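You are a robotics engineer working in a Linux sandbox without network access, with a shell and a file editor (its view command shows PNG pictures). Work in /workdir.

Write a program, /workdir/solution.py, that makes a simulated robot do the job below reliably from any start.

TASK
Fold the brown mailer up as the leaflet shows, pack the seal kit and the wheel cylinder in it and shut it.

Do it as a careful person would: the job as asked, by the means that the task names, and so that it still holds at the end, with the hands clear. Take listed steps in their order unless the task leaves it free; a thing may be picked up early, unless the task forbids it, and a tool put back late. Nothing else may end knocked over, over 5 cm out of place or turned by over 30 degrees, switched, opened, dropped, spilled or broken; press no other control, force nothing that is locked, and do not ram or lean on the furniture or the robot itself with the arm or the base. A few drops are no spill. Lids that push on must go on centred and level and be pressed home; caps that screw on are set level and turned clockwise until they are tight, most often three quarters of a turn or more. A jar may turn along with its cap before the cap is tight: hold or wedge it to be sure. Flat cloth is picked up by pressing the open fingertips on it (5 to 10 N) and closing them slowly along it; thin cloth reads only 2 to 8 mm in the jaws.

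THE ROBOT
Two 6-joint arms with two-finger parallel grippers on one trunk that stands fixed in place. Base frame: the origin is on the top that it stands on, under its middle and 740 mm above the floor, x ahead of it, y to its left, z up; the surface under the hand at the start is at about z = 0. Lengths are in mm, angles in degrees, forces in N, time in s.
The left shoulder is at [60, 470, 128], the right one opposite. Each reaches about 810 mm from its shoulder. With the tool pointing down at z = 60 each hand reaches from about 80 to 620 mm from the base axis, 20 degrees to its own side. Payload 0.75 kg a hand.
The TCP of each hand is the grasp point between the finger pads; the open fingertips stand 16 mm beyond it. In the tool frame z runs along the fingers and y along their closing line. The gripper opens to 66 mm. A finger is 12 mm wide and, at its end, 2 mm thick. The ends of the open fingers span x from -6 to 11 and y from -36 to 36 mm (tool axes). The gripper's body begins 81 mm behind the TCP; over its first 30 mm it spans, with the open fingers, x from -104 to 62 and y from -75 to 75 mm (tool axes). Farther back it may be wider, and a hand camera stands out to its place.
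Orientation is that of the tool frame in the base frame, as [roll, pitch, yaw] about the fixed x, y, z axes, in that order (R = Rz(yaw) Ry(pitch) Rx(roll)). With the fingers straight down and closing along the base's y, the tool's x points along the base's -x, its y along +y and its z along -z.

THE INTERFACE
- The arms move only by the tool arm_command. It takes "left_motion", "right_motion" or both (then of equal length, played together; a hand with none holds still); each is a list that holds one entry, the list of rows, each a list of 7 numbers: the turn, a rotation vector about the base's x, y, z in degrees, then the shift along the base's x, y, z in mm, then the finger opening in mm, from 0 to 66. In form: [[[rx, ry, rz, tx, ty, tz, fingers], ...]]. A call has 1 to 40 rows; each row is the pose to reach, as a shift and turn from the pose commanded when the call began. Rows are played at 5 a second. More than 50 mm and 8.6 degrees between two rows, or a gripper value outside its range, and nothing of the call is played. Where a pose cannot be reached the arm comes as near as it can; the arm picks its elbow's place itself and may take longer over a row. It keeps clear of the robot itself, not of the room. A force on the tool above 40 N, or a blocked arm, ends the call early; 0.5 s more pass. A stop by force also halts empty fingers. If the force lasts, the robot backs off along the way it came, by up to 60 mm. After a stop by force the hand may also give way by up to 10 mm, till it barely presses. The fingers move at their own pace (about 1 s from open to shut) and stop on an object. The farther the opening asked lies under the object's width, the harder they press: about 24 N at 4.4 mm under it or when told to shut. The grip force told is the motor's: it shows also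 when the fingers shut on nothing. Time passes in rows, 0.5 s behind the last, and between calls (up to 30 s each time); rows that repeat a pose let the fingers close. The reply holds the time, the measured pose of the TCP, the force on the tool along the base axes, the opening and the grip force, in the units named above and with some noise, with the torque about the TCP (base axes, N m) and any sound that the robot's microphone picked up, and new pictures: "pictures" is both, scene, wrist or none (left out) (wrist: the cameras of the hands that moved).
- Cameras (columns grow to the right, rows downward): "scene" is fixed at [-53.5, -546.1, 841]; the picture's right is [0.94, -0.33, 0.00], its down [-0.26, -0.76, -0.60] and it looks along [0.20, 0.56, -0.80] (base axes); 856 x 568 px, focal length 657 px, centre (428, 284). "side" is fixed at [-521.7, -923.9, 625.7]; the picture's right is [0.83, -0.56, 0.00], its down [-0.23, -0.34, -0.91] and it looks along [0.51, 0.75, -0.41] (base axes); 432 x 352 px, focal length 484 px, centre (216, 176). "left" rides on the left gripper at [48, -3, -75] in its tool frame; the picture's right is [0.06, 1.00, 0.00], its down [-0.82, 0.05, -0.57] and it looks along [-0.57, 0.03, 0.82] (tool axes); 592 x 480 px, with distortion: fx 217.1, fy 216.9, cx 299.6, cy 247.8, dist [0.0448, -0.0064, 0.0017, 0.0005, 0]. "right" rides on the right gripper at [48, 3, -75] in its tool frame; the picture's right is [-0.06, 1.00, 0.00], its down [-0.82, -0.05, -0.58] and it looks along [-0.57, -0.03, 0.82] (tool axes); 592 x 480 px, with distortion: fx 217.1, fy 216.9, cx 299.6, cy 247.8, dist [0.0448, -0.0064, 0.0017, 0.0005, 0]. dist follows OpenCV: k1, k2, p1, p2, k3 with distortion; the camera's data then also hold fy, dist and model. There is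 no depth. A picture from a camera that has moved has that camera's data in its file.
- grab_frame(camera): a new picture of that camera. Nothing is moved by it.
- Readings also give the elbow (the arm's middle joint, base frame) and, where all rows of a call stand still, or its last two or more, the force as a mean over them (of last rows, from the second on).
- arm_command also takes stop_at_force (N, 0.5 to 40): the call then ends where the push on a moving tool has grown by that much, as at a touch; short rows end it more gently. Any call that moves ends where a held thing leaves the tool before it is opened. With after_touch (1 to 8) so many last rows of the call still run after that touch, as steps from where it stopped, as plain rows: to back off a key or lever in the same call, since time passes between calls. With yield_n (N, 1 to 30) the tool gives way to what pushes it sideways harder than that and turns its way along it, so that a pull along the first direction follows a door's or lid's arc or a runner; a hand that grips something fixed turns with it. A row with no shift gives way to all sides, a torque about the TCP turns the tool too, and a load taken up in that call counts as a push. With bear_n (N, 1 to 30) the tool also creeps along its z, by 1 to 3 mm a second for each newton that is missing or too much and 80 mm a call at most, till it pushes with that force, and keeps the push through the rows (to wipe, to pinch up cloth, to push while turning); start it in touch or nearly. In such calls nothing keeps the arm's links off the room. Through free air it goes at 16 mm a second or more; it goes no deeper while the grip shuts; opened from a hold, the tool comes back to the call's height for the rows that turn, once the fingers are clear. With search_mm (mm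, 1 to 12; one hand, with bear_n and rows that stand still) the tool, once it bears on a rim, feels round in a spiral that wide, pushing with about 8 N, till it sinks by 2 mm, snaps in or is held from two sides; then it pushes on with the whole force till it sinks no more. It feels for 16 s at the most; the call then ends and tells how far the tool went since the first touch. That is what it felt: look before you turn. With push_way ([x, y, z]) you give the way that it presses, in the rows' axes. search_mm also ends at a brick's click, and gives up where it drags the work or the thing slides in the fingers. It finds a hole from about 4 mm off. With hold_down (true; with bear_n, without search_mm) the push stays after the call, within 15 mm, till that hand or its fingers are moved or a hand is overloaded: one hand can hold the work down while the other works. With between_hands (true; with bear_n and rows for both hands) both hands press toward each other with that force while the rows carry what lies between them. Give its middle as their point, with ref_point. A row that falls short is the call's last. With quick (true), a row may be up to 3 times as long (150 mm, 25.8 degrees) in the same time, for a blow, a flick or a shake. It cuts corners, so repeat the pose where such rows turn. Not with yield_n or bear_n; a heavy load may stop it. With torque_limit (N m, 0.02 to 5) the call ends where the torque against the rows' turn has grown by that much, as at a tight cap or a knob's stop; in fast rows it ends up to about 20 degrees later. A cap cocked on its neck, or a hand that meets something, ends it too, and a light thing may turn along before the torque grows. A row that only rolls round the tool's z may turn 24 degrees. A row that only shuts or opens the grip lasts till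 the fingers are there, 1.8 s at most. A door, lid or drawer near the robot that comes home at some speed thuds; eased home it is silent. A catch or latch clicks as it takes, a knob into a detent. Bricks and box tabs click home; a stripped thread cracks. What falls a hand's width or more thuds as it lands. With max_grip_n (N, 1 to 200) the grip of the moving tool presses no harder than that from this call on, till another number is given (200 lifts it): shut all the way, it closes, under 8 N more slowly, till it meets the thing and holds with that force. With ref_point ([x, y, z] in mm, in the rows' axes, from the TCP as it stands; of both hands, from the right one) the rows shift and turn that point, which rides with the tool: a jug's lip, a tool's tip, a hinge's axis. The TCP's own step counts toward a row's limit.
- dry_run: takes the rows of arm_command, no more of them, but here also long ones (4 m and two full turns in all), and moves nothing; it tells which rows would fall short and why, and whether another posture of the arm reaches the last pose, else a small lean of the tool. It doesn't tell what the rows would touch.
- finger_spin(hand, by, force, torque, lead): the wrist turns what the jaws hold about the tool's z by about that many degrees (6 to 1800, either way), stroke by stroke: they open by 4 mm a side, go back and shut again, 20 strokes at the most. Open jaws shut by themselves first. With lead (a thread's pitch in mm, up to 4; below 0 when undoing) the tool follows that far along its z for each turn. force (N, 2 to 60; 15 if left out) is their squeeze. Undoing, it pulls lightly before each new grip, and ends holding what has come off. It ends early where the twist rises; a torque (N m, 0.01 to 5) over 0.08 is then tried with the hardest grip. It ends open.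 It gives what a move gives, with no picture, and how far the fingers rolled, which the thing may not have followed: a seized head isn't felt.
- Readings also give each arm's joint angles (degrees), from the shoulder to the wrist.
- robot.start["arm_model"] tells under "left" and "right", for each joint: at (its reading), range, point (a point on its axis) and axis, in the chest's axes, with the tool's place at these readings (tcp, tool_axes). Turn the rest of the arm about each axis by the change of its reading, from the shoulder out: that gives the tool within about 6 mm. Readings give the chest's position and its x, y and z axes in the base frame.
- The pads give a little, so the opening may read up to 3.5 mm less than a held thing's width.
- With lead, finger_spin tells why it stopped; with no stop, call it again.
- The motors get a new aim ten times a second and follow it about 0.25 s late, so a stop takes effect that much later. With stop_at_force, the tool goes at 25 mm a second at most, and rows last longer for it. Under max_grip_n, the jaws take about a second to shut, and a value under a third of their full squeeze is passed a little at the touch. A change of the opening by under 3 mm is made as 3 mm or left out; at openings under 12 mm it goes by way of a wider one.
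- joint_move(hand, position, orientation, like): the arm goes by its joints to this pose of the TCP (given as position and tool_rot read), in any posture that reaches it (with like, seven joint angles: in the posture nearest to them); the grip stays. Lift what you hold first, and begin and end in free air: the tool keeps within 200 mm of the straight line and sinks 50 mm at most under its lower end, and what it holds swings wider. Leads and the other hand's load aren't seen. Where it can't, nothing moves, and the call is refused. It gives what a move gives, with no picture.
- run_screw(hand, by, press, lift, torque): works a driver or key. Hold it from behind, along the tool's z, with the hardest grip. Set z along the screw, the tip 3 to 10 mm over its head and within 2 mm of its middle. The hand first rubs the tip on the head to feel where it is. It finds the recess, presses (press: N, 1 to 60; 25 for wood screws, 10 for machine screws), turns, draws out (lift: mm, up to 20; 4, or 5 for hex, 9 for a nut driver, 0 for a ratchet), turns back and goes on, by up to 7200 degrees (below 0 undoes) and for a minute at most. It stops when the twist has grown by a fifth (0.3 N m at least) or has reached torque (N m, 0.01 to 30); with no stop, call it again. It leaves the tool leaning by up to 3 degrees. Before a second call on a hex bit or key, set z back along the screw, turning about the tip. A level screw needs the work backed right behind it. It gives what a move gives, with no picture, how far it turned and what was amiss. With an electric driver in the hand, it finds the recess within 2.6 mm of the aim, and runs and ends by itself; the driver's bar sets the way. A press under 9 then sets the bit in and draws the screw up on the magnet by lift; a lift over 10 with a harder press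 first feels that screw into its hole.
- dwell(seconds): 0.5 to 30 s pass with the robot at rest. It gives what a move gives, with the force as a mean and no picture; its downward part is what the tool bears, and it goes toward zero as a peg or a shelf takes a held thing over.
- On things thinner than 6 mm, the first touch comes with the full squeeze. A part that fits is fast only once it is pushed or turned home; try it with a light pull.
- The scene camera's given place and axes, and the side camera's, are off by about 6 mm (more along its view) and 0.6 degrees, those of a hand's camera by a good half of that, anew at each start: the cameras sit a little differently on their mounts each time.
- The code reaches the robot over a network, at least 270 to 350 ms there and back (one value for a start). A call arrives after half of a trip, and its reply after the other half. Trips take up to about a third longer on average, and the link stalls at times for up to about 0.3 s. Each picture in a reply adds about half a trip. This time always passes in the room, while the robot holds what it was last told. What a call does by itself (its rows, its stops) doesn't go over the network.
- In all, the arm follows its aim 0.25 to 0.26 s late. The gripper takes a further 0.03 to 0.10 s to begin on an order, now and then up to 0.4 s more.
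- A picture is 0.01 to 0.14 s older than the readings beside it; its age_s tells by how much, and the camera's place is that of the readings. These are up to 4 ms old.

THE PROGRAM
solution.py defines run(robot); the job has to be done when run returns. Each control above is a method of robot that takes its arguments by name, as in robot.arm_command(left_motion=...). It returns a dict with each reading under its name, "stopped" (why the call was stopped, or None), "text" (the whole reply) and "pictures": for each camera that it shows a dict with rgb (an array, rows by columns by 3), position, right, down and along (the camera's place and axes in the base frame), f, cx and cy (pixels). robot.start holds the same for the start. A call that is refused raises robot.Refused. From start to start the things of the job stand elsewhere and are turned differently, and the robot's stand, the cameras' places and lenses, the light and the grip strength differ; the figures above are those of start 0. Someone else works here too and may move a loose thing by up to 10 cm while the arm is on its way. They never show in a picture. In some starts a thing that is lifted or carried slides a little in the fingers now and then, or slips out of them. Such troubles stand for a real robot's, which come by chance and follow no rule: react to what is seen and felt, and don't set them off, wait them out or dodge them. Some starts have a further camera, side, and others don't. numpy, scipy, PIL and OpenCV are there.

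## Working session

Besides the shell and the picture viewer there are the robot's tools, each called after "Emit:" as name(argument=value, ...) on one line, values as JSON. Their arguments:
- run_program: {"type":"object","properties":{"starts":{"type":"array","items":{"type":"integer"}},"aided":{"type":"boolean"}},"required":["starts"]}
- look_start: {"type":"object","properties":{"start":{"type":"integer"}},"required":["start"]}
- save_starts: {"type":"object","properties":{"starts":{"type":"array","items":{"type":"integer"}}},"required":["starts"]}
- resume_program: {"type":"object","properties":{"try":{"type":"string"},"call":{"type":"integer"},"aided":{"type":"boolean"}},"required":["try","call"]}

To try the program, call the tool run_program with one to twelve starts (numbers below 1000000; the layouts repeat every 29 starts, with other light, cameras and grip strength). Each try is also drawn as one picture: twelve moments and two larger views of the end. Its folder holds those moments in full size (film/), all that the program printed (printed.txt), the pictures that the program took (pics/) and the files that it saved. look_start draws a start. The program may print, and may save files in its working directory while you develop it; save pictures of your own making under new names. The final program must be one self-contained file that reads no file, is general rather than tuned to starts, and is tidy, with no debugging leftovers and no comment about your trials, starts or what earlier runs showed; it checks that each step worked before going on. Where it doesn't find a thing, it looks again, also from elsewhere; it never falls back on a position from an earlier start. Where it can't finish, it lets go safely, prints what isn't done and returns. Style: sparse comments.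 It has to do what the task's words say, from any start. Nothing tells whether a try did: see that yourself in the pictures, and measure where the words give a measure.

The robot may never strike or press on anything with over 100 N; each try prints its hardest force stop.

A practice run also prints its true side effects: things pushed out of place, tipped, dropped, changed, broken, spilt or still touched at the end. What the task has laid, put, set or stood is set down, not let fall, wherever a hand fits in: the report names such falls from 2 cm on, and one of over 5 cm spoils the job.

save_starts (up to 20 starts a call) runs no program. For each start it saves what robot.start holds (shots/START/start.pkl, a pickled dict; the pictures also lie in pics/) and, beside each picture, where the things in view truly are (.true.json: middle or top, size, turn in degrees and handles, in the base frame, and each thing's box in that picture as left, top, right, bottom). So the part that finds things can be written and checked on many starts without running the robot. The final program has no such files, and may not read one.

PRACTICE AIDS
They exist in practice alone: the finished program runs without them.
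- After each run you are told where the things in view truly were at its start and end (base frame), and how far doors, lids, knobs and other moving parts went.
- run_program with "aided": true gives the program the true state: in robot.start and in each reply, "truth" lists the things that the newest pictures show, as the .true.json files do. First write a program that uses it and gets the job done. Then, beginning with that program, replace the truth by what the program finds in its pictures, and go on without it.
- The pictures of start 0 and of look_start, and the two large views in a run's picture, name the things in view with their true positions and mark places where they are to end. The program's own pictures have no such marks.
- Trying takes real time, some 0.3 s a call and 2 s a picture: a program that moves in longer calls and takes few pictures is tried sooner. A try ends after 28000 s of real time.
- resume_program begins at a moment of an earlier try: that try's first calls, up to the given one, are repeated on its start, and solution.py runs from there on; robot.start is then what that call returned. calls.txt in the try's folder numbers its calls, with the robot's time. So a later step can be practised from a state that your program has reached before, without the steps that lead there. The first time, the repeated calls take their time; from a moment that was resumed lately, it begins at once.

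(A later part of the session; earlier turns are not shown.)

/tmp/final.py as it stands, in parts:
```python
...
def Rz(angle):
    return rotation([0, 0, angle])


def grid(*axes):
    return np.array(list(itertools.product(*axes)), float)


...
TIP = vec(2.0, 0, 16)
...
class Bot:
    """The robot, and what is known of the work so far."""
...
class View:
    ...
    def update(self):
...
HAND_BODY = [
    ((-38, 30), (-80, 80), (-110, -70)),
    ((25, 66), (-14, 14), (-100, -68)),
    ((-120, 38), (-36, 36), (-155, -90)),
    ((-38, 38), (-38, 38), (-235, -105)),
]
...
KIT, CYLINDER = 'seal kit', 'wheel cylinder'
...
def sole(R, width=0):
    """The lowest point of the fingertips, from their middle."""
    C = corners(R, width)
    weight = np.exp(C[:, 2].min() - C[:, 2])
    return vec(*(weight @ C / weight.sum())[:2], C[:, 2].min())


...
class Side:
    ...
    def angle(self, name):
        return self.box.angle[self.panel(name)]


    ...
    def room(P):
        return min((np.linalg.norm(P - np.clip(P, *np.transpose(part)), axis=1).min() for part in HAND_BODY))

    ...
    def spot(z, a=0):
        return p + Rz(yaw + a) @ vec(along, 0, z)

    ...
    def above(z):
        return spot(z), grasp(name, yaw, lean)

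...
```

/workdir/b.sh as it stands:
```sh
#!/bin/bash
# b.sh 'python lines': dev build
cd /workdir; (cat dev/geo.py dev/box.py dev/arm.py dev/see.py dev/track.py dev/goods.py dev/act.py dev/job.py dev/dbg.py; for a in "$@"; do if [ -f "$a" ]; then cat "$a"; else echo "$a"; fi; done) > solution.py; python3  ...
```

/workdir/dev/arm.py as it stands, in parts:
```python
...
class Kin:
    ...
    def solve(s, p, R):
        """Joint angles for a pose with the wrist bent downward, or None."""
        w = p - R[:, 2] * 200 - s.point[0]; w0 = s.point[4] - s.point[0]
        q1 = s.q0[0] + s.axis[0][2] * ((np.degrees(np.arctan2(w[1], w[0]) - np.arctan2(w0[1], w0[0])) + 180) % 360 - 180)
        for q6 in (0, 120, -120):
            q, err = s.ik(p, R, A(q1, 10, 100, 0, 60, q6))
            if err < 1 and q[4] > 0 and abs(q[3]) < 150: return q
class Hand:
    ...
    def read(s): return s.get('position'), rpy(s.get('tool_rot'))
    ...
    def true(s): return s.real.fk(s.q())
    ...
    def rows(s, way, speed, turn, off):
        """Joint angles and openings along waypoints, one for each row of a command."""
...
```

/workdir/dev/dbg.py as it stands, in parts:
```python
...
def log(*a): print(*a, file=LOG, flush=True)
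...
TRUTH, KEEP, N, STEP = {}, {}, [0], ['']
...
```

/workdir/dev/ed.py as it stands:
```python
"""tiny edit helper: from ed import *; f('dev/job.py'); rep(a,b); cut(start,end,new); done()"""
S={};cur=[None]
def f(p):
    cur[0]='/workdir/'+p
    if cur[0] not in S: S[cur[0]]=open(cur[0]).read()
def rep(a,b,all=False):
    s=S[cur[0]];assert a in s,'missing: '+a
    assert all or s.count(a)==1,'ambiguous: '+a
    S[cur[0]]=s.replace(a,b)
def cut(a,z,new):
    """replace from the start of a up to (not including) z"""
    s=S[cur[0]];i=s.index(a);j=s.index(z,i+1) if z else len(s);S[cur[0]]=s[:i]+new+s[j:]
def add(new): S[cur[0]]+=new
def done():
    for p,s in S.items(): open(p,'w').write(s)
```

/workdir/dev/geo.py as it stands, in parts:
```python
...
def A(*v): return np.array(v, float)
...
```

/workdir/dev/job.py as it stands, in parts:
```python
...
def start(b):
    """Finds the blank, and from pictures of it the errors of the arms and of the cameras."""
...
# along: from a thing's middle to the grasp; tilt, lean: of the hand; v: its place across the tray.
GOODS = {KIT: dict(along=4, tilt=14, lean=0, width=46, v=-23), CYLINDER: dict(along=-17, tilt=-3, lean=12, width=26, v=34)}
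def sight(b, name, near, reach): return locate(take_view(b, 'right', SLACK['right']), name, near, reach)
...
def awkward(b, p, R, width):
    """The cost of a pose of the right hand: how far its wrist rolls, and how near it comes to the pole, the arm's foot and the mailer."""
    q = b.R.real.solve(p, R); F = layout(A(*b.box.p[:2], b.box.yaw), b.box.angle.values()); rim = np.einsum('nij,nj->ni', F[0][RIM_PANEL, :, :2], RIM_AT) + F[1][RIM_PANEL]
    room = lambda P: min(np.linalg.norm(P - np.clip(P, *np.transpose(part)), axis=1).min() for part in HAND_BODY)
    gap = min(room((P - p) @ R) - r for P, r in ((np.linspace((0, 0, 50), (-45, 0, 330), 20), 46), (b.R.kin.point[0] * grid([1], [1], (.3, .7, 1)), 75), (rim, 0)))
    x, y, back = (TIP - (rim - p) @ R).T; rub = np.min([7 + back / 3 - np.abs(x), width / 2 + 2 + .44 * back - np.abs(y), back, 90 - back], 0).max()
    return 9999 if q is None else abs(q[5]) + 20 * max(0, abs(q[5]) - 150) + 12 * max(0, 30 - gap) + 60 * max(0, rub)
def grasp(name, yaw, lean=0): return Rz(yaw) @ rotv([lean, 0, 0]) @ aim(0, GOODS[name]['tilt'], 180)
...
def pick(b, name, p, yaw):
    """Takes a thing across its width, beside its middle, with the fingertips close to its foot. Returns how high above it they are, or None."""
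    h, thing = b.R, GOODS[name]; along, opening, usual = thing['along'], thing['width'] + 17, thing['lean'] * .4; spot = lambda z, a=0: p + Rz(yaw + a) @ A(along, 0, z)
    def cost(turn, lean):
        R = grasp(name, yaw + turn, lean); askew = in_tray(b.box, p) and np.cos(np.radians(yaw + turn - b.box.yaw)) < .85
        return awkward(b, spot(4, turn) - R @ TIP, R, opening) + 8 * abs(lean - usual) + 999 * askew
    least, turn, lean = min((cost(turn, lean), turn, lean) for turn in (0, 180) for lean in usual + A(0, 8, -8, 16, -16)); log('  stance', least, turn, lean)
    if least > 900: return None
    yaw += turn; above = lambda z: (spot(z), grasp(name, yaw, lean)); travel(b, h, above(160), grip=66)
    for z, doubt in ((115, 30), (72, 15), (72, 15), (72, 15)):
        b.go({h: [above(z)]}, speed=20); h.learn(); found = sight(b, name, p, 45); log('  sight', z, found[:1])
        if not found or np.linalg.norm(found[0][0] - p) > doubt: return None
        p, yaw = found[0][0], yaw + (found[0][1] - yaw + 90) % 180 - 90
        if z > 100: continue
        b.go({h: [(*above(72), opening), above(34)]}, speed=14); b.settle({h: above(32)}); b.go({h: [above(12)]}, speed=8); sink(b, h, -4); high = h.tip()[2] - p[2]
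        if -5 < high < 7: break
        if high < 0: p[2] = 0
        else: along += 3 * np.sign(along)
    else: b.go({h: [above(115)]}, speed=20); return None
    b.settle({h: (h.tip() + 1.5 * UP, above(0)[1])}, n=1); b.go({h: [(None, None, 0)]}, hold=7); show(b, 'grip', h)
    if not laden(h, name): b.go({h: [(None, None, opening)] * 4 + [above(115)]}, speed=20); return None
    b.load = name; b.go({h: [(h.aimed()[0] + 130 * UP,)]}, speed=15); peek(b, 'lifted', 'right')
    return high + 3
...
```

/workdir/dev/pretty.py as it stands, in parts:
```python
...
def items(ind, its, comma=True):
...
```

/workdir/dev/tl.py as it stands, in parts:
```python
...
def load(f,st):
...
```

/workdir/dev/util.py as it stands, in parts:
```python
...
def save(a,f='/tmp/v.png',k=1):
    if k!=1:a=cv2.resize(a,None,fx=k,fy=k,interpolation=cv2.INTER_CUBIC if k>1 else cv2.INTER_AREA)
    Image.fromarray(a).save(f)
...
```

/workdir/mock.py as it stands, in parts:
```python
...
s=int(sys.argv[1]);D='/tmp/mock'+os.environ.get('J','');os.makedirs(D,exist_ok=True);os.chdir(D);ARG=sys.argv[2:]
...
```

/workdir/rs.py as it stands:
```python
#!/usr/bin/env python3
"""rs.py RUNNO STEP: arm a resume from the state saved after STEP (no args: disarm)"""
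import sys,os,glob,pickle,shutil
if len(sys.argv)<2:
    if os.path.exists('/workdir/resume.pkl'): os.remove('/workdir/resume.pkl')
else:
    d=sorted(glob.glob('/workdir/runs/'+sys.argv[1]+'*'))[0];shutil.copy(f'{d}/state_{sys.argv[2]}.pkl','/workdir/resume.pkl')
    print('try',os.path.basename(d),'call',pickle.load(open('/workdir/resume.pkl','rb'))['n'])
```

```bash
cd /workdir; sed -n 1,60p dev/eq.py | cut -c1-220; grep -n "STATIONS *=" dev/*.py | cut -c1-250; grep -n "HAND_BODY *=" dev/*.py | cut -c1-400; grep -n "class Bot" -A14 dev/arm.py | cut -c1-260
```

```text
"""eq.py FILE [seeds]: runs a build (dev without dbg, or final) on ideal kinematics with random troubles; prints a hash of its calls"""
import sys,pickle,json,glob,hashlib,types,io,contextlib,numpy as np
src=open(sys.argv[1]).read();hit=set()
def one(seed):
    G=dict(__name__='sol');[G.setdefault(k,lambda *a,**k:None) for k in('log','show','peek','pin','placed')];exec(compile(src,'SOL','exec'),G)
    g=lambda *ks:next(G[k] for k in ks if k in G);put=lambda v,*ks:G.update({next(k for k in ks if k in G):v})
    A,Kin,rotv,rpy,Rot,J=g('A','vec'),g('Kin','Kinematics'),g('rotv','rotation'),G['rpy'],g('Rot','Rotation'),G['JOINTS'];rng=np.random.default_rng(seed);H=hashlib.md5();P=(0,.004,.015)[seed%3];bot=[];n=[0]
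    st=pickle.load(open(f'/workdir/shots/{seed}/start.pkl','rb'));T={t['name']:t for f in glob.glob(f'/workdir/shots/{seed}/pics/*.true.json') for t in json.load(open(f))['things']}
    class M:
        class Refused(Exception):pass
        start=st;s={k:v for k,v in st.items() if k not in('pictures','text')};k={h:Kin(st['arm_model'][h],A(0,0,128)) for h in('left','right')};q={h:x.q0 for h,x in k.items()};w=dict(left=66,right=66)
        def arm_command(s,**a):
            n[0]+=1;H.update(json.dumps(a,sort_keys=True).encode());hs=[h for h in s.k if h+'_motion' in a];stop=rng.random()<P;who=('left','right')[rng.integers(2)]
            s.s=dict(s.s,stopped='force' if stop else None,text=('click' if rng.random()>P*60 else '')+' (%s hand)'%who*stop)
            for h,hand in zip(s.k,bot[0].hands):
                if h not in hs: continue
                p0,R0=s.k[h].fk(s.q[h])
                for r in a[h+'_motion'][0]: s.q[h]=s.k[h].ik(p0+r[3:6],rotv(r[:3])@R0,s.q[h])[0];s.w[h]=59 if r[6]==45 else r[6]
                q=np.zeros(7);q[J]=qa=s.q[h]-hand.lead(s.q[h]);p,R=s.k[h].fk(qa)
                s.s.update({h+'_position':p,h+'_tool_rot':Rot.from_matrix(R).as_euler('xyz',degrees=True),h+'_joint angles':q,h+'_gripper_width':s.w[h]})
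            return s.s
        def dwell(s,**a): return s.s
        def joint_move(s,hand,position,orientation):
            s.q[hand]=s.k[hand].ik(A(*position),rpy(orientation),s.q[hand])[0];x=s.s;return s.arm_command(**{hand+"_motion":[[[0,0,0,0,0,0,s.w[hand]]]]})
    def look(b,doubt=12,place=None,was=None,others=(),**e):
        m=b.box
        if place is not None: m.p,m.yaw=A(*place[:2],0),place[2]
        if rng.random()>P*10: m.angle.update(e)
        elif others: m.angle.update(others[0])
        if rng.random()<P: m.p=m.p+A(10,-40,0);raise G['Lost']
    def first(b): bot.append(b);t=T['brown mailer'];b.box.p,b.box.yaw=A(*t['centre'][:2],0),t['yaw']+90
    def sight(b,name,near,reach):
        if rng.random()<P*15: return []
        t=T[name];return [[A(*t['centre'][:2],12),t['yaw']]] if near[2]!=3 else [[b.box.at(0,(-20,20)[name!='seal kit'],3),b.box.yaw]]
    put(sight,'sight','spot_thing');G.update(look=look,take_view=lambda*a:None,laden=lambda*a:rng.random()>P*12);put(lambda*a:0,'slide','slip_in_jaws');G['Hand'].learn=lambda s:None
    G['sink']=lambda b,h,z:b.go({h:[(A(*h.aimed()[0][:2],6 if G['in_tray'](b.box,h.tip()) else 14),)]});G['STEPS'][0]=(first,'',{});out=io.StringIO()
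    with contextlib.redirect_stdout(out): G['run'](M())
    print(seed,n[0],H.hexdigest()[:8],out.getvalue().strip()[:150],flush=True)
for seed in map(int,sys.argv[2:]): one(seed)
dev/act.py:91:STATIONS = dict(back=(148, 166, 53), front=(270, 158, 11), R=(236, 162, 8), L=(264, 58, 0))
dev/see.py:144:HAND_BODY = [((-38, 30), (-80, 80), (-110, -70)), ((25, 66), (-14, 14), (-100, -68)), ((-120, 38), (-36, 36), (-155, -90)), ((-38, 38), (-38, 38), (-235, -105))]
118:class Bot:
119-    """The robot, and what is known of the work so far."""
120-    def __init__(s, robot):
121-        s.r = robot; s.last = robot.start; s.box = Mailer(); s.holds = {}; s.seated, s.packed = set(), {}; s.clicks = 0; s.station = s.load = None; s.rigs = {}
122-        s.L, s.R = s.hands = Hand(s, 'left'), Hand(s, 'right')
123-    def call(s, name, **a):
124-        r = getattr(s.r, name)(**a)
125-        if 'left_position' in r: s.last = r
126-        s.clicks += 'click' in r.get('text', '')
127-        return r
128-    def go(s, ways, speed=30, turn=6.5, hold=1, off=TIP, renew=True, **kw):
129-        """Moves hands through waypoints (place, orientation, opening). After a stop by force on the other hand, it renews that hand's hold and goes on."""
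130-        rows = {h: h.rows(w, speed, turn, off) for h, w in ways.items()}; n = max(len(v) for v in rows.values()) + hold; i = stops = 0
131-        for v in rows.values(): v += [v[-1]] * (n - len(v))
132-        while i < n:
```

```bash
cd /workdir && cat > dev/stances.py <<'EOF'
"""stances.py: cost of each grasp stance for the goods of all layouts"""
import sys,pickle,json,glob,numpy as np
G=dict(__name__='sol');[G.setdefault(k,lambda *a,**k:None) for k in('log','show','peek','pin','placed')]
exec(''.join(open(f'/workdir/dev/{n}.py').read() for n in 'geo box arm see track goods act job'.split()),G);globals().update({k:v for k,v in G.items() if k!='__name__'})
def parts(b,p,R,width):
    q = b.R.real.solve(p, R); room = lambda P: min(np.linalg.norm(P - np.clip(P, *np.transpose(part)), axis=1).min() for part in HAND_BODY)
    return None if q is None else round(q[5]), [round(room((P - p) @ R) - r) for P, r in ((np.linspace((0, 0, 50), (-45, 0, 330), 20), 46), (b.R.kin.point[0] * grid([1], [1], (.3, .7, 1)), 75))]
for seed in range(29):
    st=pickle.load(open(f'/workdir/shots/{seed}/start.pkl','rb'));T={t['name']:t for f in glob.glob(f'/workdir/shots/{seed}/pics/*.true.json') for t in json.load(open(f))['things']}
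    class M: start=st
    b=Bot(M());b.box.p,b.box.yaw=A(272,58,0),-2.
    for k in b.box.angle: b.box.angle[k]=0 if k[:3] in('lid','tuc','win') else 90
    out=[]
    for name,thing in GOODS.items():
        p,yaw=A(*T[name]['centre'][:2],12),T[name]['yaw'];along,opening,usual=thing['along'],thing['width']+17,thing['lean']*.4;spot=lambda z,a=0:p+Rz(yaw+a)@A(along,0,z);rows=[]
        for turn in(0,180):
            for lean in usual+A(0,8,-8,16,-16):
                R=grasp(name,yaw+turn,lean);rows.append((round(awkward(b,spot(4,turn)-R@TIP,R,opening)+8*abs(lean-usual)),turn,round(lean),parts(b,spot(4,turn)-R@TIP,R,opening)))
        rows.sort(key=lambda r:r[0]);out.append(f"{name[:4]} {p[:2].round().astype(int).tolist()} {rows[0]}"+(f"  next {rows[1]} {rows[2]}" if rows[0][2]!=round(usual) else ''))
    print(seed,' | '.join(out))
EOF
python3 dev/stances.py
```

```text
0 seal [77, -302] (125, 180, -8, (-61, [153, 33]))  next (185, 0, 8, (75, [187, 26])) (195, 180, -16, (-67, [137, 49])) | whee [104, -210] (84, 180, 5, (-84, [102, 101]))
1 seal [81, -169] (43, 180, 0, (43, [65, 157])) | whee [125, -255] (51, 180, 5, (51, [153, 94]))
2 seal [109, -222] (8, 0, 0, (-8, [64, 133])) | whee [13, -222] (19, 0, 5, (19, [43, 126]))
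3 seal [18, -189] (205, 0, -8, (-141, [95, 68]))  next (258, 0, -16, (-130, [94, 72])) (285, 0, 0, (-156, [97, 63])) | whee [114, -199] (3, 180, 5, (3, [66, 149]))
4 seal [127, -276] (37, 0, 0, (37, [181, 67])) | whee [99, -184] (69, 0, 5, (69, [78, 143]))
5 seal [154, -167] (37, 0, 0, (-37, [32, 180])) | whee [73, -218] (28, 0, 5, (-28, [52, 124]))
6 seal [134, -272] (3, 0, 0, (3, [159, 93])) | whee [47, -232] (36, 0, 5, (36, [72, 116]))
7 seal [56, -274] (52, 0, 0, (52, [155, 44])) | whee [29, -182] (82, 0, 5, (82, [51, 142]))
8 seal [138, -207] (1, 0, 0, (1, [106, 156])) | whee [47, -177] (80, 0, -3, (16, [37, 164]))  next (130, 0, 5, (28, [21, 169])) (130, 0, -11, (2, [53, 160]))
9 seal [113, -164] (42, 180, 0, (42, [78, 167])) | whee [152, -252] (50, 180, 5, (50, [163, 108]))
10 seal [102, -274] (25, 0, 0, (25, [157, 81])) | whee [41, -200] (60, 0, 5, (60, [59, 131]))
11 seal [152, -196] (6, 0, 0, (-6, [106, 169])) | whee [58, -178] (70, 0, -3, (6, [32, 164]))  next (135, 0, -11, (-7, [48, 162])) (166, 0, 5, (19, [18, 166]))
12 seal [49, -219] (39, 180, 0, (39, [85, 111])) | whee [108, -294] (44, 180, 5, (44, [172, 63]))
13 seal [91, -275] (60, 180, 0, (-60, [145, 45])) | whee [114, -182] (87, 180, 5, (-87, [78, 131]))
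14 seal [151, -272] (10, 0, 0, (-10, [147, 98])) | whee [56, -255] (20, 0, 5, (20, [79, 89]))
15 seal [196, -218] (11, 0, 0, (-11, [152, 166])) | whee [102, -196] (12, 0, 5, (12, [67, 151]))
16 seal [25, -247] (12, 180, 0, (12, [47, 106])) | whee [119, -262] (2, 180, 5, (2, [116, 89]))
17 seal [137, -206] (7, 0, 0, (-7, [92, 155])) | whee [42, -194] (127, 0, -3, (5, [25, 148]))  next (137, 0, -11, (-9, [37, 147])) (192, 0, 5, (19, [16, 151]))
18 seal [71, -216] (53, 180, 0, (53, [104, 102])) | whee [94, -310] (137, 180, 13, (73, [175, 35]))  next (164, 180, 5, (68, [191, 22])) (204, 180, 21, (76, [161, 49]))
19 seal [93, -268] (54, 0, 0, (54, [161, 52])) | whee [88, -172] (83, 0, 5, (83, [68, 152]))
20 seal [92, -315] (195, 180, -16, (-67, [144, 39]))  next (205, 0, 16, (77, [204, 31])) (210, 180, -8, (-61, [161, 23])) | whee [127, -225] (83, 180, 5, (-83, [107, 92]))
21 seal [139, -255] (51, 0, 0, (51, [177, 78])) | whee [143, -159] (79, 0, 5, (79, [108, 174]))
22 seal [176, -163] (30, 180, 0, (-30, [64, 201])) | whee [266, -131] (208, 180, 21, (-24, [109, 226]))  next (293, 0, 5, (127, [197, 233])) (334, 180, 13, (-38, [129, 237]))
23 seal [128, -182] (57, 180, 0, (57, [115, 143])) | whee [129, -278] (73, 180, 5, (73, [178, 59]))
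24 seal [140, -204] (0, 0, 0, (0, [105, 159])) | whee [48, -176] (79, 0, -3, (15, [35, 165]))  next (129, 0, -11, (1, [51, 161])) (150, 0, 5, (27, [20, 169]))
25 seal [60, -222] (39, 180, 0, (39, [95, 107])) | whee [115, -301] (45, 180, 5, (45, [184, 59]))
26 seal [39, -245] (56, 180, 0, (-56, [113, 73])) | whee [49, -150] (98, 0, 5, (98, [33, 172]))
27 seal [144, -224] (3, 0, 0, (-3, [121, 141])) | whee [51, -201] (24, 0, 5, (24, [33, 144]))
28 seal [126, -186] (66, 0, 0, (-66, [60, 138])) | whee [98, -277] (83, 0, 5, (-83, [162, 35]))
```

```bash
cd /workdir && for d in runs/09[0-46]_start*; do [ -f $d/log.txt ] && python3 - "$d" <<'EOF'
import sys,re
L=open(sys.argv[1]+'/log.txt').read().splitlines();out=[];on=0
for l in L:
    if 'stance' in l: out.append('| '+' '.join(l.split('stance')[1].split())[:22]);on=1
    elif 'sank' in l and on: out.append('z='+re.findall(r'-?\d+\.?\d*',l.split('sank')[1])[2])
    elif 'slide' in l: on=0
if out: print(sys.argv[1][5:],' '.join(out)[:230])
EOF
done; for s in 290 293; do ls runs/095_start$s/pics/*.png | xargs -n1 basename | tr '\n' ' ' | grep -oE "([0-9]+_right.png ){4,}"; echo; done
```

```text
091_start109 | 31.270713225883654 0 0 z=12.4 | 74.973243120793 0 0 z=13.7
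091_start33 | 36.05919768674287 180  z=11.8 | 68.03996374124156 180  z=13.
091_start34 | 37.47422335648935 0 0 z=12.4 | 28.367148917681877 0 0 z=13.7
091_start36 | 53.74478102663267 180  z=26.5 | 54.206594973546004 180 z=12.3 | 85.1104748070655 180 0 z=13.1
091_start37 | 1.8854174893110747 180 z=12.6 | 27.870598692969114 180 z=13.7
091_start38 | 43.25005194991939 180  z=12.3 | 50.744860566722345 180 z=13.4
091_start46 | 8.907758464171039 180  z=12.3 | 66.54775595438326 180  z=12.8
091_start53 | 2.482089307042364 180  z=11.9 | 27.672147914837367 180 z=12.9
091_start54 | 37.644647120157835 180 z=12.4 | 58.607132228370894 0 0 | 42.924101443308004 180 z=13.4
091_start60 | 9.657977094593136 0 0 z=12.5 | 13.641197012440356 0 0 z=13.5
091_start69 | 9.155132389874282 180  | 103.11348602640562 180 z=16.9 | 64.57619086388978 180  z=13.
091_start72 | 9.277493749830318 180  z=12.4 | 19.83155066292893 180  z=13.6
092_start72 | 9.462978707025163 180  z=12.7 | 13.055439765293336 180 z=12.4 | 119.20693602241515 0 8 z=5.4 z=5.5 | 18.793218932775197 180 z=13.6 | 72.04472178723873 180  z=13.5 | 48.44569380832009 180  z=1.9 z=1.4
093_start72 | 9.266522441535896 180  z=12.7
094_start72 | 9.48673393686806 180 0 z=12.7 | 1510.8833023229024 0 - | 1514.0057763407926 0 - | 19.19716180375575 180  z=13.7 | 243.58967457596341 0 4 z=4.5
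096_start72 | 9.690059438746948 180  z=12.4 | 19.04400307693946 180  z=13.5
555_right.png 558_right.png 561_right.png 564_right.png 566_right.png 
587_right.png 591_right.png 606_right.png 609_right.png 611_right.png 629_right.png 632_right.png 634_right.png 652_right.png 656_right.png 658_right.png 

613_right.png 616_right.png 619_right.png 621_right.png 
640_right.png 644_right.png 660_right.png 663_right.png 665_right.png 
```

```bash
cd /workdir && python3 - <<'EOF'
from PIL import Image, ImageDraw
import glob,os,json,numpy as np
d='runs/095_start290/pics/'
names=[os.path.basename(f)[:-4] for f in sorted(glob.glob(d+'*_right.png')) if 585<int(os.path.basename(f)[:3])<700][:12]
W,H=370,300
im=Image.new('RGB',(W*4,H*3))
for i,n in enumerate(names):
    a=Image.open(d+n+'.png').convert('RGB').resize((W,H))
    ImageDraw.Draw(a).text((4,4),n,fill=(255,255,0))
    im.paste(a,((i%4)*W,(i//4)*H))
    j=json.load(open(d+n+'.json'));print(n,np.round(j['position']),np.round(j['right'],2))
im.save('/tmp/v.png')
EOF
for d in runs/09[57]_start*; do echo -n "$(basename $d): "; python3 - $d <<'EOF'
import sys,glob,os
f=sorted(glob.glob(sys.argv[1]+'/pics/*.png'),key=lambda p:int(os.path.basename(p).split('_')[0]));n=[(int(os.path.basename(p).split('_')[0]),os.path.basename(p).split('_')[1][:-4]) for p in f]
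S={a for a,b in n if b=='scene'};solo=[a for a,b in n if b=='right' and a>450 and not({a-2,a-3}&S)]
print(len(solo),solo)
EOF
done
```

```text
587_right [294.  34. 183.] [-0.13 -0.99 -0.03]
591_right [296.  32. 194.] [-0.14 -0.99 -0.05]
606_right [ 203. -217.  305.] [-0.99  0.13 -0.01]
609_right [ 129. -238.  219.] [-0.39 -0.92 -0.1 ]
611_right [ 129. -234.  173.] [-0.4  -0.91 -0.09]
629_right [ 204. -211.  303.] [-0.99  0.12 -0.01]
632_right [ 116. -243.  219.] [-0.65 -0.76 -0.09]
634_right [ 118. -246.  173.] [-0.67 -0.74 -0.09]
652_right [ 205. -209.  304.] [-0.99  0.11 -0.01]
656_right [ 117. -244.  219.] [-0.62 -0.78 -0.09]
658_right [ 115. -247.  174.] [-0.63 -0.77 -0.09]
677_right [305.  71. 162.] [-0.15 -0.97 -0.19]
095_start290: 15 [558, 561, 564, 566, 591, 606, 609, 611, 629, 632, 634, 652, 656, 658, 680]
095_start291: 9 [589, 592, 594, 618, 635, 638, 641, 643, 667]
095_start292: 12 [651, 654, 656, 665, 668, 671, 673, 698, 717, 720, 722, 749]
095_start293: 8 [616, 619, 621, 644, 660, 663, 665, 689]
095_start294: 9 [610, 613, 616, 618, 646, 664, 667, 669, 694]
095_start295: 8 [562, 565, 567, 591, 609, 612, 614, 641]
095_start296: 9 [605, 608, 611, 613, 641, 659, 662, 664, 688]
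095_start297: 12 [644, 647, 650, 652, 676, 695, 698, 700, 721, 724, 726, 752]
095_start298: 8 [662, 665, 667, 693, 709, 712, 714, 739]
095_start299: 8 [591, 594, 596, 622, 640, 643, 645, 668]
095_start300: 9 [617, 620, 623, 625, 649, 667, 670, 672, 700]
095_start301: 8 [581, 584, 586, 613, 628, 631, 633, 658]
097_start302: 11 [665, 668, 670, 695, 711, 714, 717, 720, 722, 747, 761]
097_start303: 11 [607, 610, 613, 615, 639, 655, 658, 661, 663, 687, 702]
097_start304: 12 [632, 635, 638, 640, 667, 683, 686, 689, 692, 694, 719, 732]
097_start305: 10 [653, 656, 658, 686, 701, 704, 707, 709, 735, 749]
097_start306: 12 [657, 660, 663, 665, 689, 706, 709, 712, 715, 717, 742, 755]
097_start307: 10 [644, 647, 649, 677, 693, 696, 699, 701, 726, 738]
097_start308: 11 [647, 650, 652, 677, 692, 695, 698, 701, 703, 728, 743]
097_start309: 11 [598, 601, 604, 606, 633, 648, 651, 654, 656, 681, 696]
097_start310: 29 [647, 650, 653, 655, 663, 674, 687, 690, 693, 695, 702, 710, 722, 725, 728, 730, 738, 747, 759, 762, 765, 767, 788, 803, 806, 809, 811, 836, 850]
097_start311: 11 [633, 636, 639, 641, 668, 684, 687, 690, 692, 719, 731]
097_start312: 10 [621, 624, 626, 647, 662, 665, 668, 670, 694, 708]
097_start313: 11 [693, 696, 698, 723, 737, 740, 743, 746, 748, 772, 786]
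```

View /tmp/v.png

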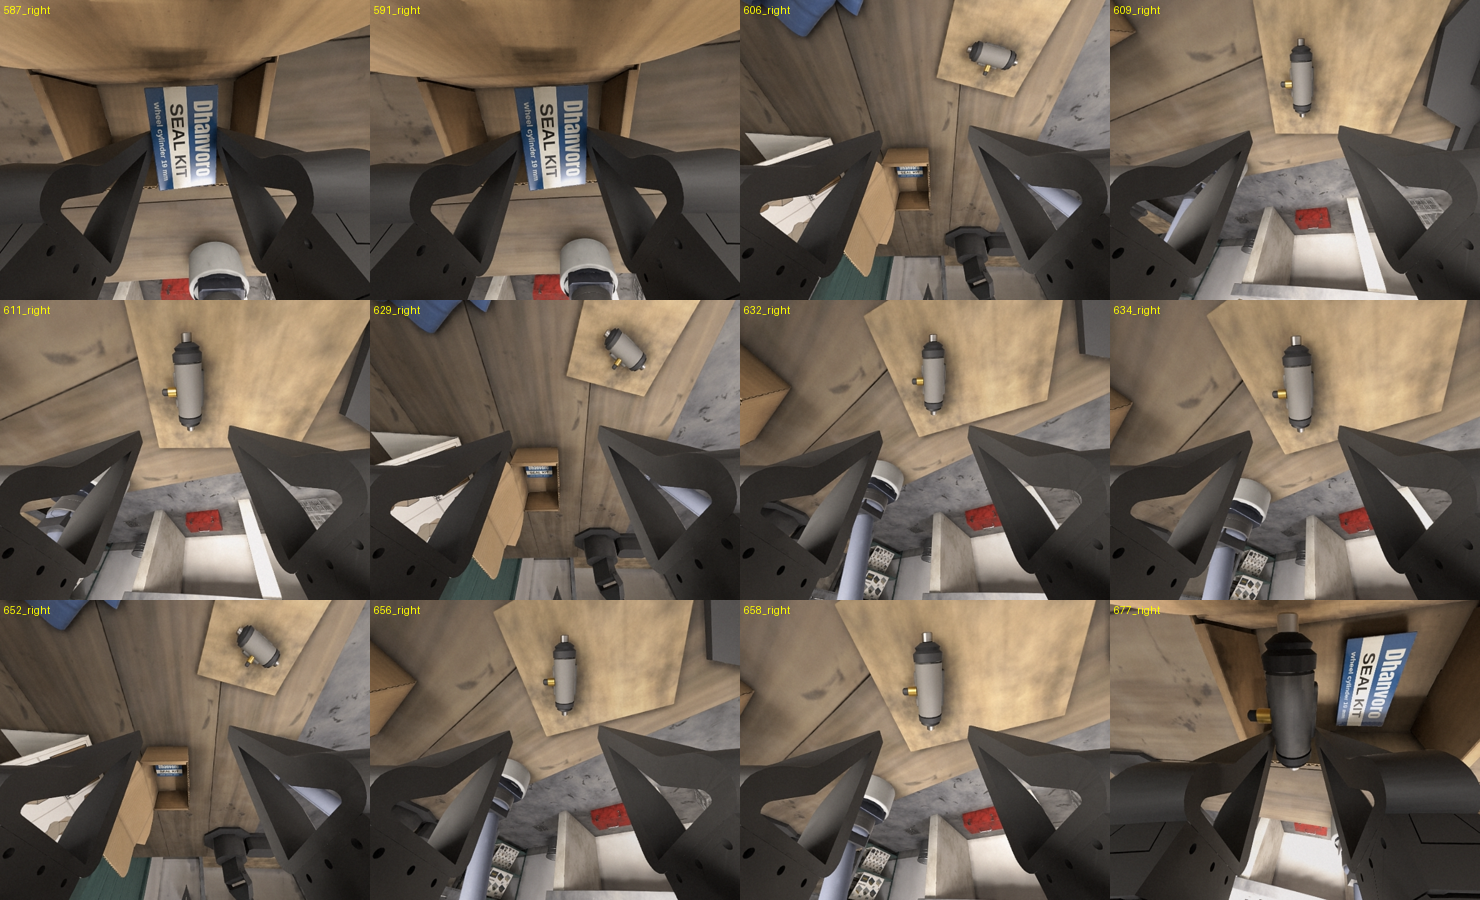

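```bash
cd /workdir && python3 - <<'EOF'
L=[l.split() for l in open('runs/095_start290/calls.txt') if l[0].isdigit()]
g=[i for i,l in enumerate(L) if l[3]=='grab_frame' and 1000<float(l[1])<1260]
prev=None;out=[]
for i in range(540,680):
    l=L[i];dt=float(l[1])-float(L[i-1][1]);out.append(('\n%s@%s G'%(l[0],l[1]) if l[3]=='grab_frame' else ('J' if l[3]=='joint_move' else '')+'%.1f'%dt))
print(' '.join(out))
EOF
head -3 runs/095_start290/calls.txt; sed -n '128,160p' dev/arm.py | cut -c1-250; cat runs/095_start290/pics/677_right.json | head -c 600
```

```text
1.1 1.0 1.0 1.1 1.0 1.0 1.3 2.8 2.9 1.0 3.3 1.4 
553@894.6 G 
554@895.1 G 
555@895.6 G 1.7 1.2 1.3 
559@900.1 G 1.4 1.3 1.9 1.2 1.5 1.0 1.0 1.0 1.0 1.0 2.1 2.2 1.6 4.1 
574@922.7 G 3.6 1.6 
577@928.1 G 1.9 
579@930.4 G 2.0 1.2 1.7 1.0 1.1 1.0 1.1 1.0 1.0 1.0 1.3 2.7 2.6 2.0 1.5 3.3 
596@956.3 G 2.9 1.6 
599@961.1 G 1.9 
601@963.4 G 2.0 1.2 1.7 1.0 1.1 1.0 1.0 1.1 1.0 1.0 1.0 1.3 2.8 2.3 2.0 1.6 2.6 
619@989.5 G 3.1 1.7 
622@994.6 G 1.9 
624@996.8 G 2.1 1.2 1.6 1.0 1.0 1.1 1.0 1.0 1.0 1.1 1.2 2.7 2.9 1.0 2.9 1.4 
641@1021.4 G 
642@1022.0 G 
643@1022.5 G 1.7 1.3 
646@1025.8 G 1.4 1.2 1.8 1.3 1.5 1.0 1.1 1.0 1.0 1.0 1.1 1.0 2.1 2.2 1.6 4.3 
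663@1050.8 G 
664@1051.3 G 
665@1051.8 G 5.0 1.6 
668@1058.7 G 
669@1059.1 G 
670@1059.7 G 1.9 1.2 1.9 2.7 2.4 
676@1070.1 G 
677@1070.6 G 
678@1071.1 G 2.5 2.2
1 0.2 s grab_frame
2 3.1 s arm_command
3 3.5 s grab_frame
    def go(s, ways, speed=30, turn=6.5, hold=1, off=TIP, renew=True, **kw):
        """Moves hands through waypoints (place, orientation, opening). After a stop by force on the other hand, it renews that hand's hold and goes on."""
        rows = {h: h.rows(w, speed, turn, off) for h, w in ways.items()}; n = max(len(v) for v in rows.values()) + hold; i = stops = 0
        for v in rows.values(): v += [v[-1]] * (n - len(v))
        while i < n:
            r = s.call('arm_command', **{h.name + '_motion': h.play(v[i:i + 40]) for h, v in rows.items()}, **kw)
            if not r['stopped']:
                for h in ways:
                    if f'{h.name} hand out of reach' in r['text']: h.rebase()
                i += 40; continue
            stops += 1; overloaded = [h for h in s.hands if f'({h.name} hand)' in r['text'] and 'left the tool' not in r['stopped']]
            for h in s.hands: h.rebase()
            for h in list(s.holds):
                tag, force = s.holds.pop(h)
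                if h in ways: continue
                if renew and force: before = h.tip(); s.press([h], force * (.85 if h in overloaded else 1), tag); s.box.p = s.box.p + (h.tip() - before) * (.8, .8, 0)
                else: s.holds[h] = ('wall', 0) if tag == 'wall' else (None, 0)
            if stops > 2 or any(h in ways for h in overloaded): raise Blocked
            gaps = [[np.abs(q - h.aim).max() for q, _ in v[i:i + 40]] for h, v in rows.items()]; i += int(np.sum(gaps, 0).argmin())
        return r
    def press(s, hands, force, tag):
        """Bears down on the work, and keeps doing so."""
        for f in force * A(1, .8, .6):
            try: s.go({h: [(None,)] for h in hands}, hold=7, bear_n=float(f), **DOWNWARD); break
            except Blocked: continue
        s.holds.update(dict.fromkeys(hands, (tag, f)))
    def holding(s, h, tag): return s.holds.get(h, (None,))[0] == tag
    def settle(s, goals, off=TIP, tol=1., n=3):
        """Brings hands closely to poses in free air."""
        for _ in range(n):
            bad = {h: [g] for h, g in goals.items() if np.linalg.norm(h.tip(off) - g[0]) > tol}
            for h in goals: h.learn()
            if not bad: break
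{"position": [305.2, 71.3, 162.4], "right": [-0.1538, -0.9691, -0.1927], "down": [-0.7705, -0.0044, 0.6374], "along": [-0.6186, 0.2466, -0.746], "f": 217.1, "cx": 299.6, "cy": 247.8, "fy": 216.9, "dist": [0.0448, -0.0064, 0.0017, 0.0005, 0], "model": "radial", "age_s": 0.128}
```

```bash
cd /workdir/dev && python3 - <<'EOF'
from ed import *
f('dev/job.py')
rep("GOODS = {KIT: dict(along=4, tilt=14, lean=0, width=46, v=-23), CYLINDER: dict(along=-17, tilt=-3, lean=12, width=26, v=34)}",
    "GOODS = {KIT: dict(along=4, tilt=14, leans=(0, 8, -8), lean=0, width=46, v=-23), CYLINDER: dict(along=-17, tilt=-3, leans=(5, 13, -3, -11), lean=12, width=26, v=34)}")
rep("along, opening, usual = thing['along'], thing['width'] + 17, thing['lean'] * .4;", "along, opening, leans = thing['along'], thing['width'] + 17, thing['leans'];")
rep("+ 8 * abs(lean - usual) + 999 * askew", "+ 8 * abs(lean - leans[0]) + 999 * askew")
rep("for turn in (0, 180) for lean in usual + A(0, 8, -8, 16, -16));", "for turn in (0, 180) for lean in leans);")
rep("""        if -5 < high < 7: break
        if high < 0: p[2] = 0
""", """        lowest = high + sole(above(0)[1], opening)[2]
        if -7 < lowest < 4: break
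        if lowest < 0: p[2] = 0
""")
done()
EOF
cd .. && sed -n 275,282p dev/job.py | cut -c1-220; grep -n "stopped" dev/dbg.py | cut -c1-260; sed -i 's/,thing\[.lean.\]\*\.4;/,thing["leans"][0];/; s/for lean in usual+A(0,8,-8,16,-16):/for lean in thing["leans"]:/' dev/stances.py && python3 dev/stances.py | grep next | cut -c1-260; ./b.sh && ./rs.py; head -c 600 dev/dbg.py
```

```text
    travel(b, h, (s.at(-60, -160, 160), Q), (top() - 70 * Q[:, 2], Q)); look(b); hold(b, {h: (top(), Q)}, 10, 'top'); landed = abs(h.tip()[2] - 68) < 7; show(b, 'pressed', h); peek(b, 'pressed', 'scene', h.name)
    let_go(b, [h]); travel(b, h, (s.at(-40, -230, 190), s.aim(90, 20, 0)))
    if not landed: raise Blocked
BOARD = 12
# along: from a thing's middle to the grasp; tilt, lean: of the hand; v: its place across the tray.
GOODS = {KIT: dict(along=4, tilt=14, leans=(0, 8, -8), lean=0, width=46, v=-23), CYLINDER: dict(along=-17, tilt=-3, leans=(5, 13, -3, -11), lean=12, width=26, v=34)}
def sight(b, name, near, reach): return locate(take_view(b, 'right', SLACK['right']), name, near, reach)
def in_tray(m, p): return (np.abs(m.local(p)[:2]) < (54, 86)).all()
0 seal [77, -302] (125, 180, -8, (-61, [153, 33]))  next (185, 0, 8, (75, [187, 26])) (208, 180, 0, (-54, [167, 17])) | whee [104, -210] (84, 180, 5, (-84, [102, 101]))
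3 seal [18, -189] (205, 0, -8, (-141, [95, 68]))  next (285, 0, 0, (-156, [97, 63])) (419, 180, -8, (0, [0, 160])) | whee [114, -199] (3, 180, 5, (3, [66, 149]))
8 seal [138, -207] (1, 0, 0, (1, [106, 156])) | whee [47, -177] (80, 0, -3, (16, [37, 164]))  next (130, 0, -11, (2, [53, 160])) (135, 0, 5, (28, [21, 169]))
11 seal [152, -196] (6, 0, 0, (-6, [106, 169])) | whee [58, -178] (71, 0, -3, (7, [32, 164]))  next (135, 0, -11, (-7, [47, 162])) (170, 0, 5, (19, [17, 166]))
17 seal [137, -206] (7, 0, 0, (-7, [92, 155])) | whee [42, -194] (131, 0, -3, (6, [25, 148]))  next (136, 0, -11, (-8, [37, 147])) (194, 0, 5, (19, [15, 151]))
18 seal [71, -216] (53, 180, 0, (53, [104, 102])) | whee [94, -310] (137, 180, 13, (73, [174, 36]))  next (160, 180, 5, (68, [190, 22])) (354, 0, -11, (-108, [178, 20]))
20 seal [92, -315] (210, 180, -8, (-61, [161, 23]))  next (303, 0, 8, (74, [211, 16])) (328, 180, 0, (-53, [178, 7])) | whee [127, -225] (83, 180, 5, (-83, [107, 91]))
24 seal [140, -204] (0, 0, 0, (0, [105, 159])) | whee [48, -176] (79, 0, -3, (15, [35, 165]))  next (129, 0, -11, (1, [51, 161])) (155, 0, 5, (27, [19, 169]))
import pickle, os, json
LOG = open('log.txt', 'w')
np.set_printoptions(precision=1, suppress=True, linewidth=200)
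def log(*a): print(*a, file=LOG, flush=True)
MOCK = os.getcwd().startswith('/tmp/mock')
WATCH, ALL = False, ('scene', 'left', 'right')
TRUTH, KEEP, N, STEP = {}, {}, [0], ['']
NAMES = {'front wall': 'front', 'back wall': 'back', 'lid': 'lid', 'tuck flap': 'tuck'}
for _s, _n in (('left', 'L'), ('right', 'R')):
    NAMES.update({_s + k: v + _n for k, v in ((' front ear', 'fear'), (' back ear', 'bear'), (' lid wing', 'wing'), (' outer wall', 'outer'), (' wall top', 'top'), (' inner wa
```

```bash
cd /workdir; sed -n '/^def show/,/^def /p;/^def peek/,/^def /p' dev/dbg.py | cut -c1-300; grep -n "Bot.call\|def call" dev/dbg.py | cut -c1-200
```

```text
def show(b, tag, *hs, off=TIP):
    m = b.box
    for h in hs or (b.L, b.R):
        log(N[0], tag, h.name[0], 'tip', m.local(h.tip(off)), 'err', (h.tip(off) - h.aimed(off)[0]) @ Rz(m.yaw), 'F', (h.get('force') @ Rz(m.yaw)).round(), 'w', h.width())
def snap(b, tag, cams, **info):
def peek(b, tag, *cams, **expect):
    if MOCK: b.r.expect(b, STEP[0] + ':' + tag, expect)
    elif WATCH or tag in ALWAYS: snap(b, tag, cams or ('scene',))
def pin(b, place):
15:_call = Bot.call
23:Bot.call = _logged
```

```bash
cd /workdir && sed -n 15,24p dev/dbg.py | cut -c1-330; grep -n "ALWAYS *=" dev/dbg.py | cut -c1-200; sed -n '/^def snap/,/^def /p' dev/dbg.py | cut -c1-300; cat b.sh
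```

```text
_call = Bot.call
def _logged(s, name, **a):
    N[0] += 1; r = _call(s, name, **a); take(r)
    if name == 'grab_frame' and STEP[0] == 'start' and not MOCK: pickle.dump((r, s.last), open('%03d_tour_%s.pkl' % (N[0], a['camera']), 'wb'))
    if name == 'grab_frame' and KEEP and not MOCK: pickle.dump((r, dict(s.last, step=STEP[0], **KEEP)), open('%03d_%s_%s.pkl' % (N[0], KEEP['tag'], a['camera']), 'wb'))
    for l in r.get('text', '').split('\n'):
        if l and not l.startswith(KNOWN) and name != 'grab_frame' and not MOCK: log(N[0], '>>', l.replace('; the commanded pose is now the measured one', '').replace('(the readings are from after the stop)', '')[:230])
    return r
Bot.call = _logged
def show(b, tag, *hs, off=TIP):
def snap(b, tag, cams, **info):
    TRUTH.clear()
    for c in cams:
        r = b.call('grab_frame', camera=c)
        pickle.dump((r, dict(b.last, step=STEP[0], box=copy.deepcopy(vars(b.box)), holds=[h.name for h in b.holds], **info)), open('%03d_%s_%s.pkl' % (N[0], tag, c), 'wb'))
    t = TRUTH.get('brown mailer')
    log(N[0], tag, 't', b.last['time_s'], t and (t['centre'], t['yaw'] + 90, t['tilt']), ' '.join('%s=%.0f' % (k, TRUTH[k]['now']) for k in PANELS if abs(TRUTH.get(k, {}).get('now', 0)) >= 1.5))
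def peek(b, tag, *cams, **expect):
#!/bin/bash
# b.sh 'python lines': dev build
cd /workdir; (cat dev/geo.py dev/box.py dev/arm.py dev/see.py dev/track.py dev/goods.py dev/act.py dev/job.py dev/dbg.py; for a in "$@"; do if [ -f "$a" ]; then cat "$a"; else echo "$a"; fi; done) > solution.py; python3 -m py_compile solution.py
```

```bash
cd /workdir && grep -n "ALWAYS" dev/dbg.py | cut -c1-160 | head -3; cat > /tmp/packlog.py <<'EOF'
_c2 = Bot.call
def _packlog(s, name, **a):
    r = _c2(s, name, **a)
    if STEP[0] == 'pack' and name == 'arm_command' and (s.load or r['right_gripper_force'] > 3 or r['stopped']):
        log(N[0], '   pk', np.round(r['right_position']), 'w', r['right_gripper_width'], 'gf', r['right_gripper_force'], 'F', r['right_force'], 'T', r['right_torque'], r['stopped'])
    return r
Bot.call = _packlog
ALWAYS = set(ALWAYS) | {'lifted'}
EOF
./b.sh /tmp/packlog.py && tail -12 solution.py | cut -c1-150 && SUM=1 ./mock.py 20 2>&1 | tail -4 | cut -c1-200
```

```text
37:    elif WATCH or tag in ALWAYS: snap(b, tag, cams or ('scene',))
69:ALWAYS, PIN, STOP = ('blocked', 'goods', 'lifted'), False, None
                  bot={k: v for k, v in vars(b).items() if k not in ('r', 'last', 'box', 'L', 'R', 'rigs', 'hands', 'holds')}, rigs={k: g.x for k, g i
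        for h in b.hands: st[h.name] = {k: v for k, v in vars(h).items() if k not in ('bot', 'kin', 'real')}
        pickle.dump(st, open('state_%s.pkl' % name, 'wb'))
    withdraw(b); peek(b, 'end')
_c2 = Bot.call
def _packlog(s, name, **a):
    r = _c2(s, name, **a)
    if STEP[0] == 'pack' and name == 'arm_command' and (s.load or r['right_gripper_force'] > 3 or r['stopped']):
        log(N[0], '   pk', np.round(r['right_position']), 'w', r['right_gripper_width'], 'gf', r['right_gripper_force'], 'F', r['right_force'], 'T', r
    return r
Bot.call = _packlog
ALWAYS = set(ALWAYS) | {'lifted'}
turn1 hh 11(rail/block); flips lwp 6; flips lfix 20(rail/polefoot); back_over lway 2(tip/tuck); back_over hh 20(rail/block); front_over lfix 11(block/pole); ear_b2R hh 12(cam/rail); ear_fR rwp 4; side
turn1 r l11:-2; back_up l l2:-4,l14:-4,l24:-2,l27:1,l10:3; back_over l l14:-15,l24:-1; turn2 r l11:3; front_up r l11:0; hold_left r l11:-4; ear_b1R r l11:-8,g22:4; ear_fR r g22:0; back_uprightR r l11:
left [  -4.  -60.   59.  -92.   16. -152.] [136.  41. 163. 139. 107. 157.] maxstep [11.  9. 13. 20. 10. 19.]
right [  31.  -31.   40.  -57.   14. -132.] [ 91.  49. 148. 127.  99. 133.] maxstep [ 6. 12. 20. 15. 12. 19.]
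```

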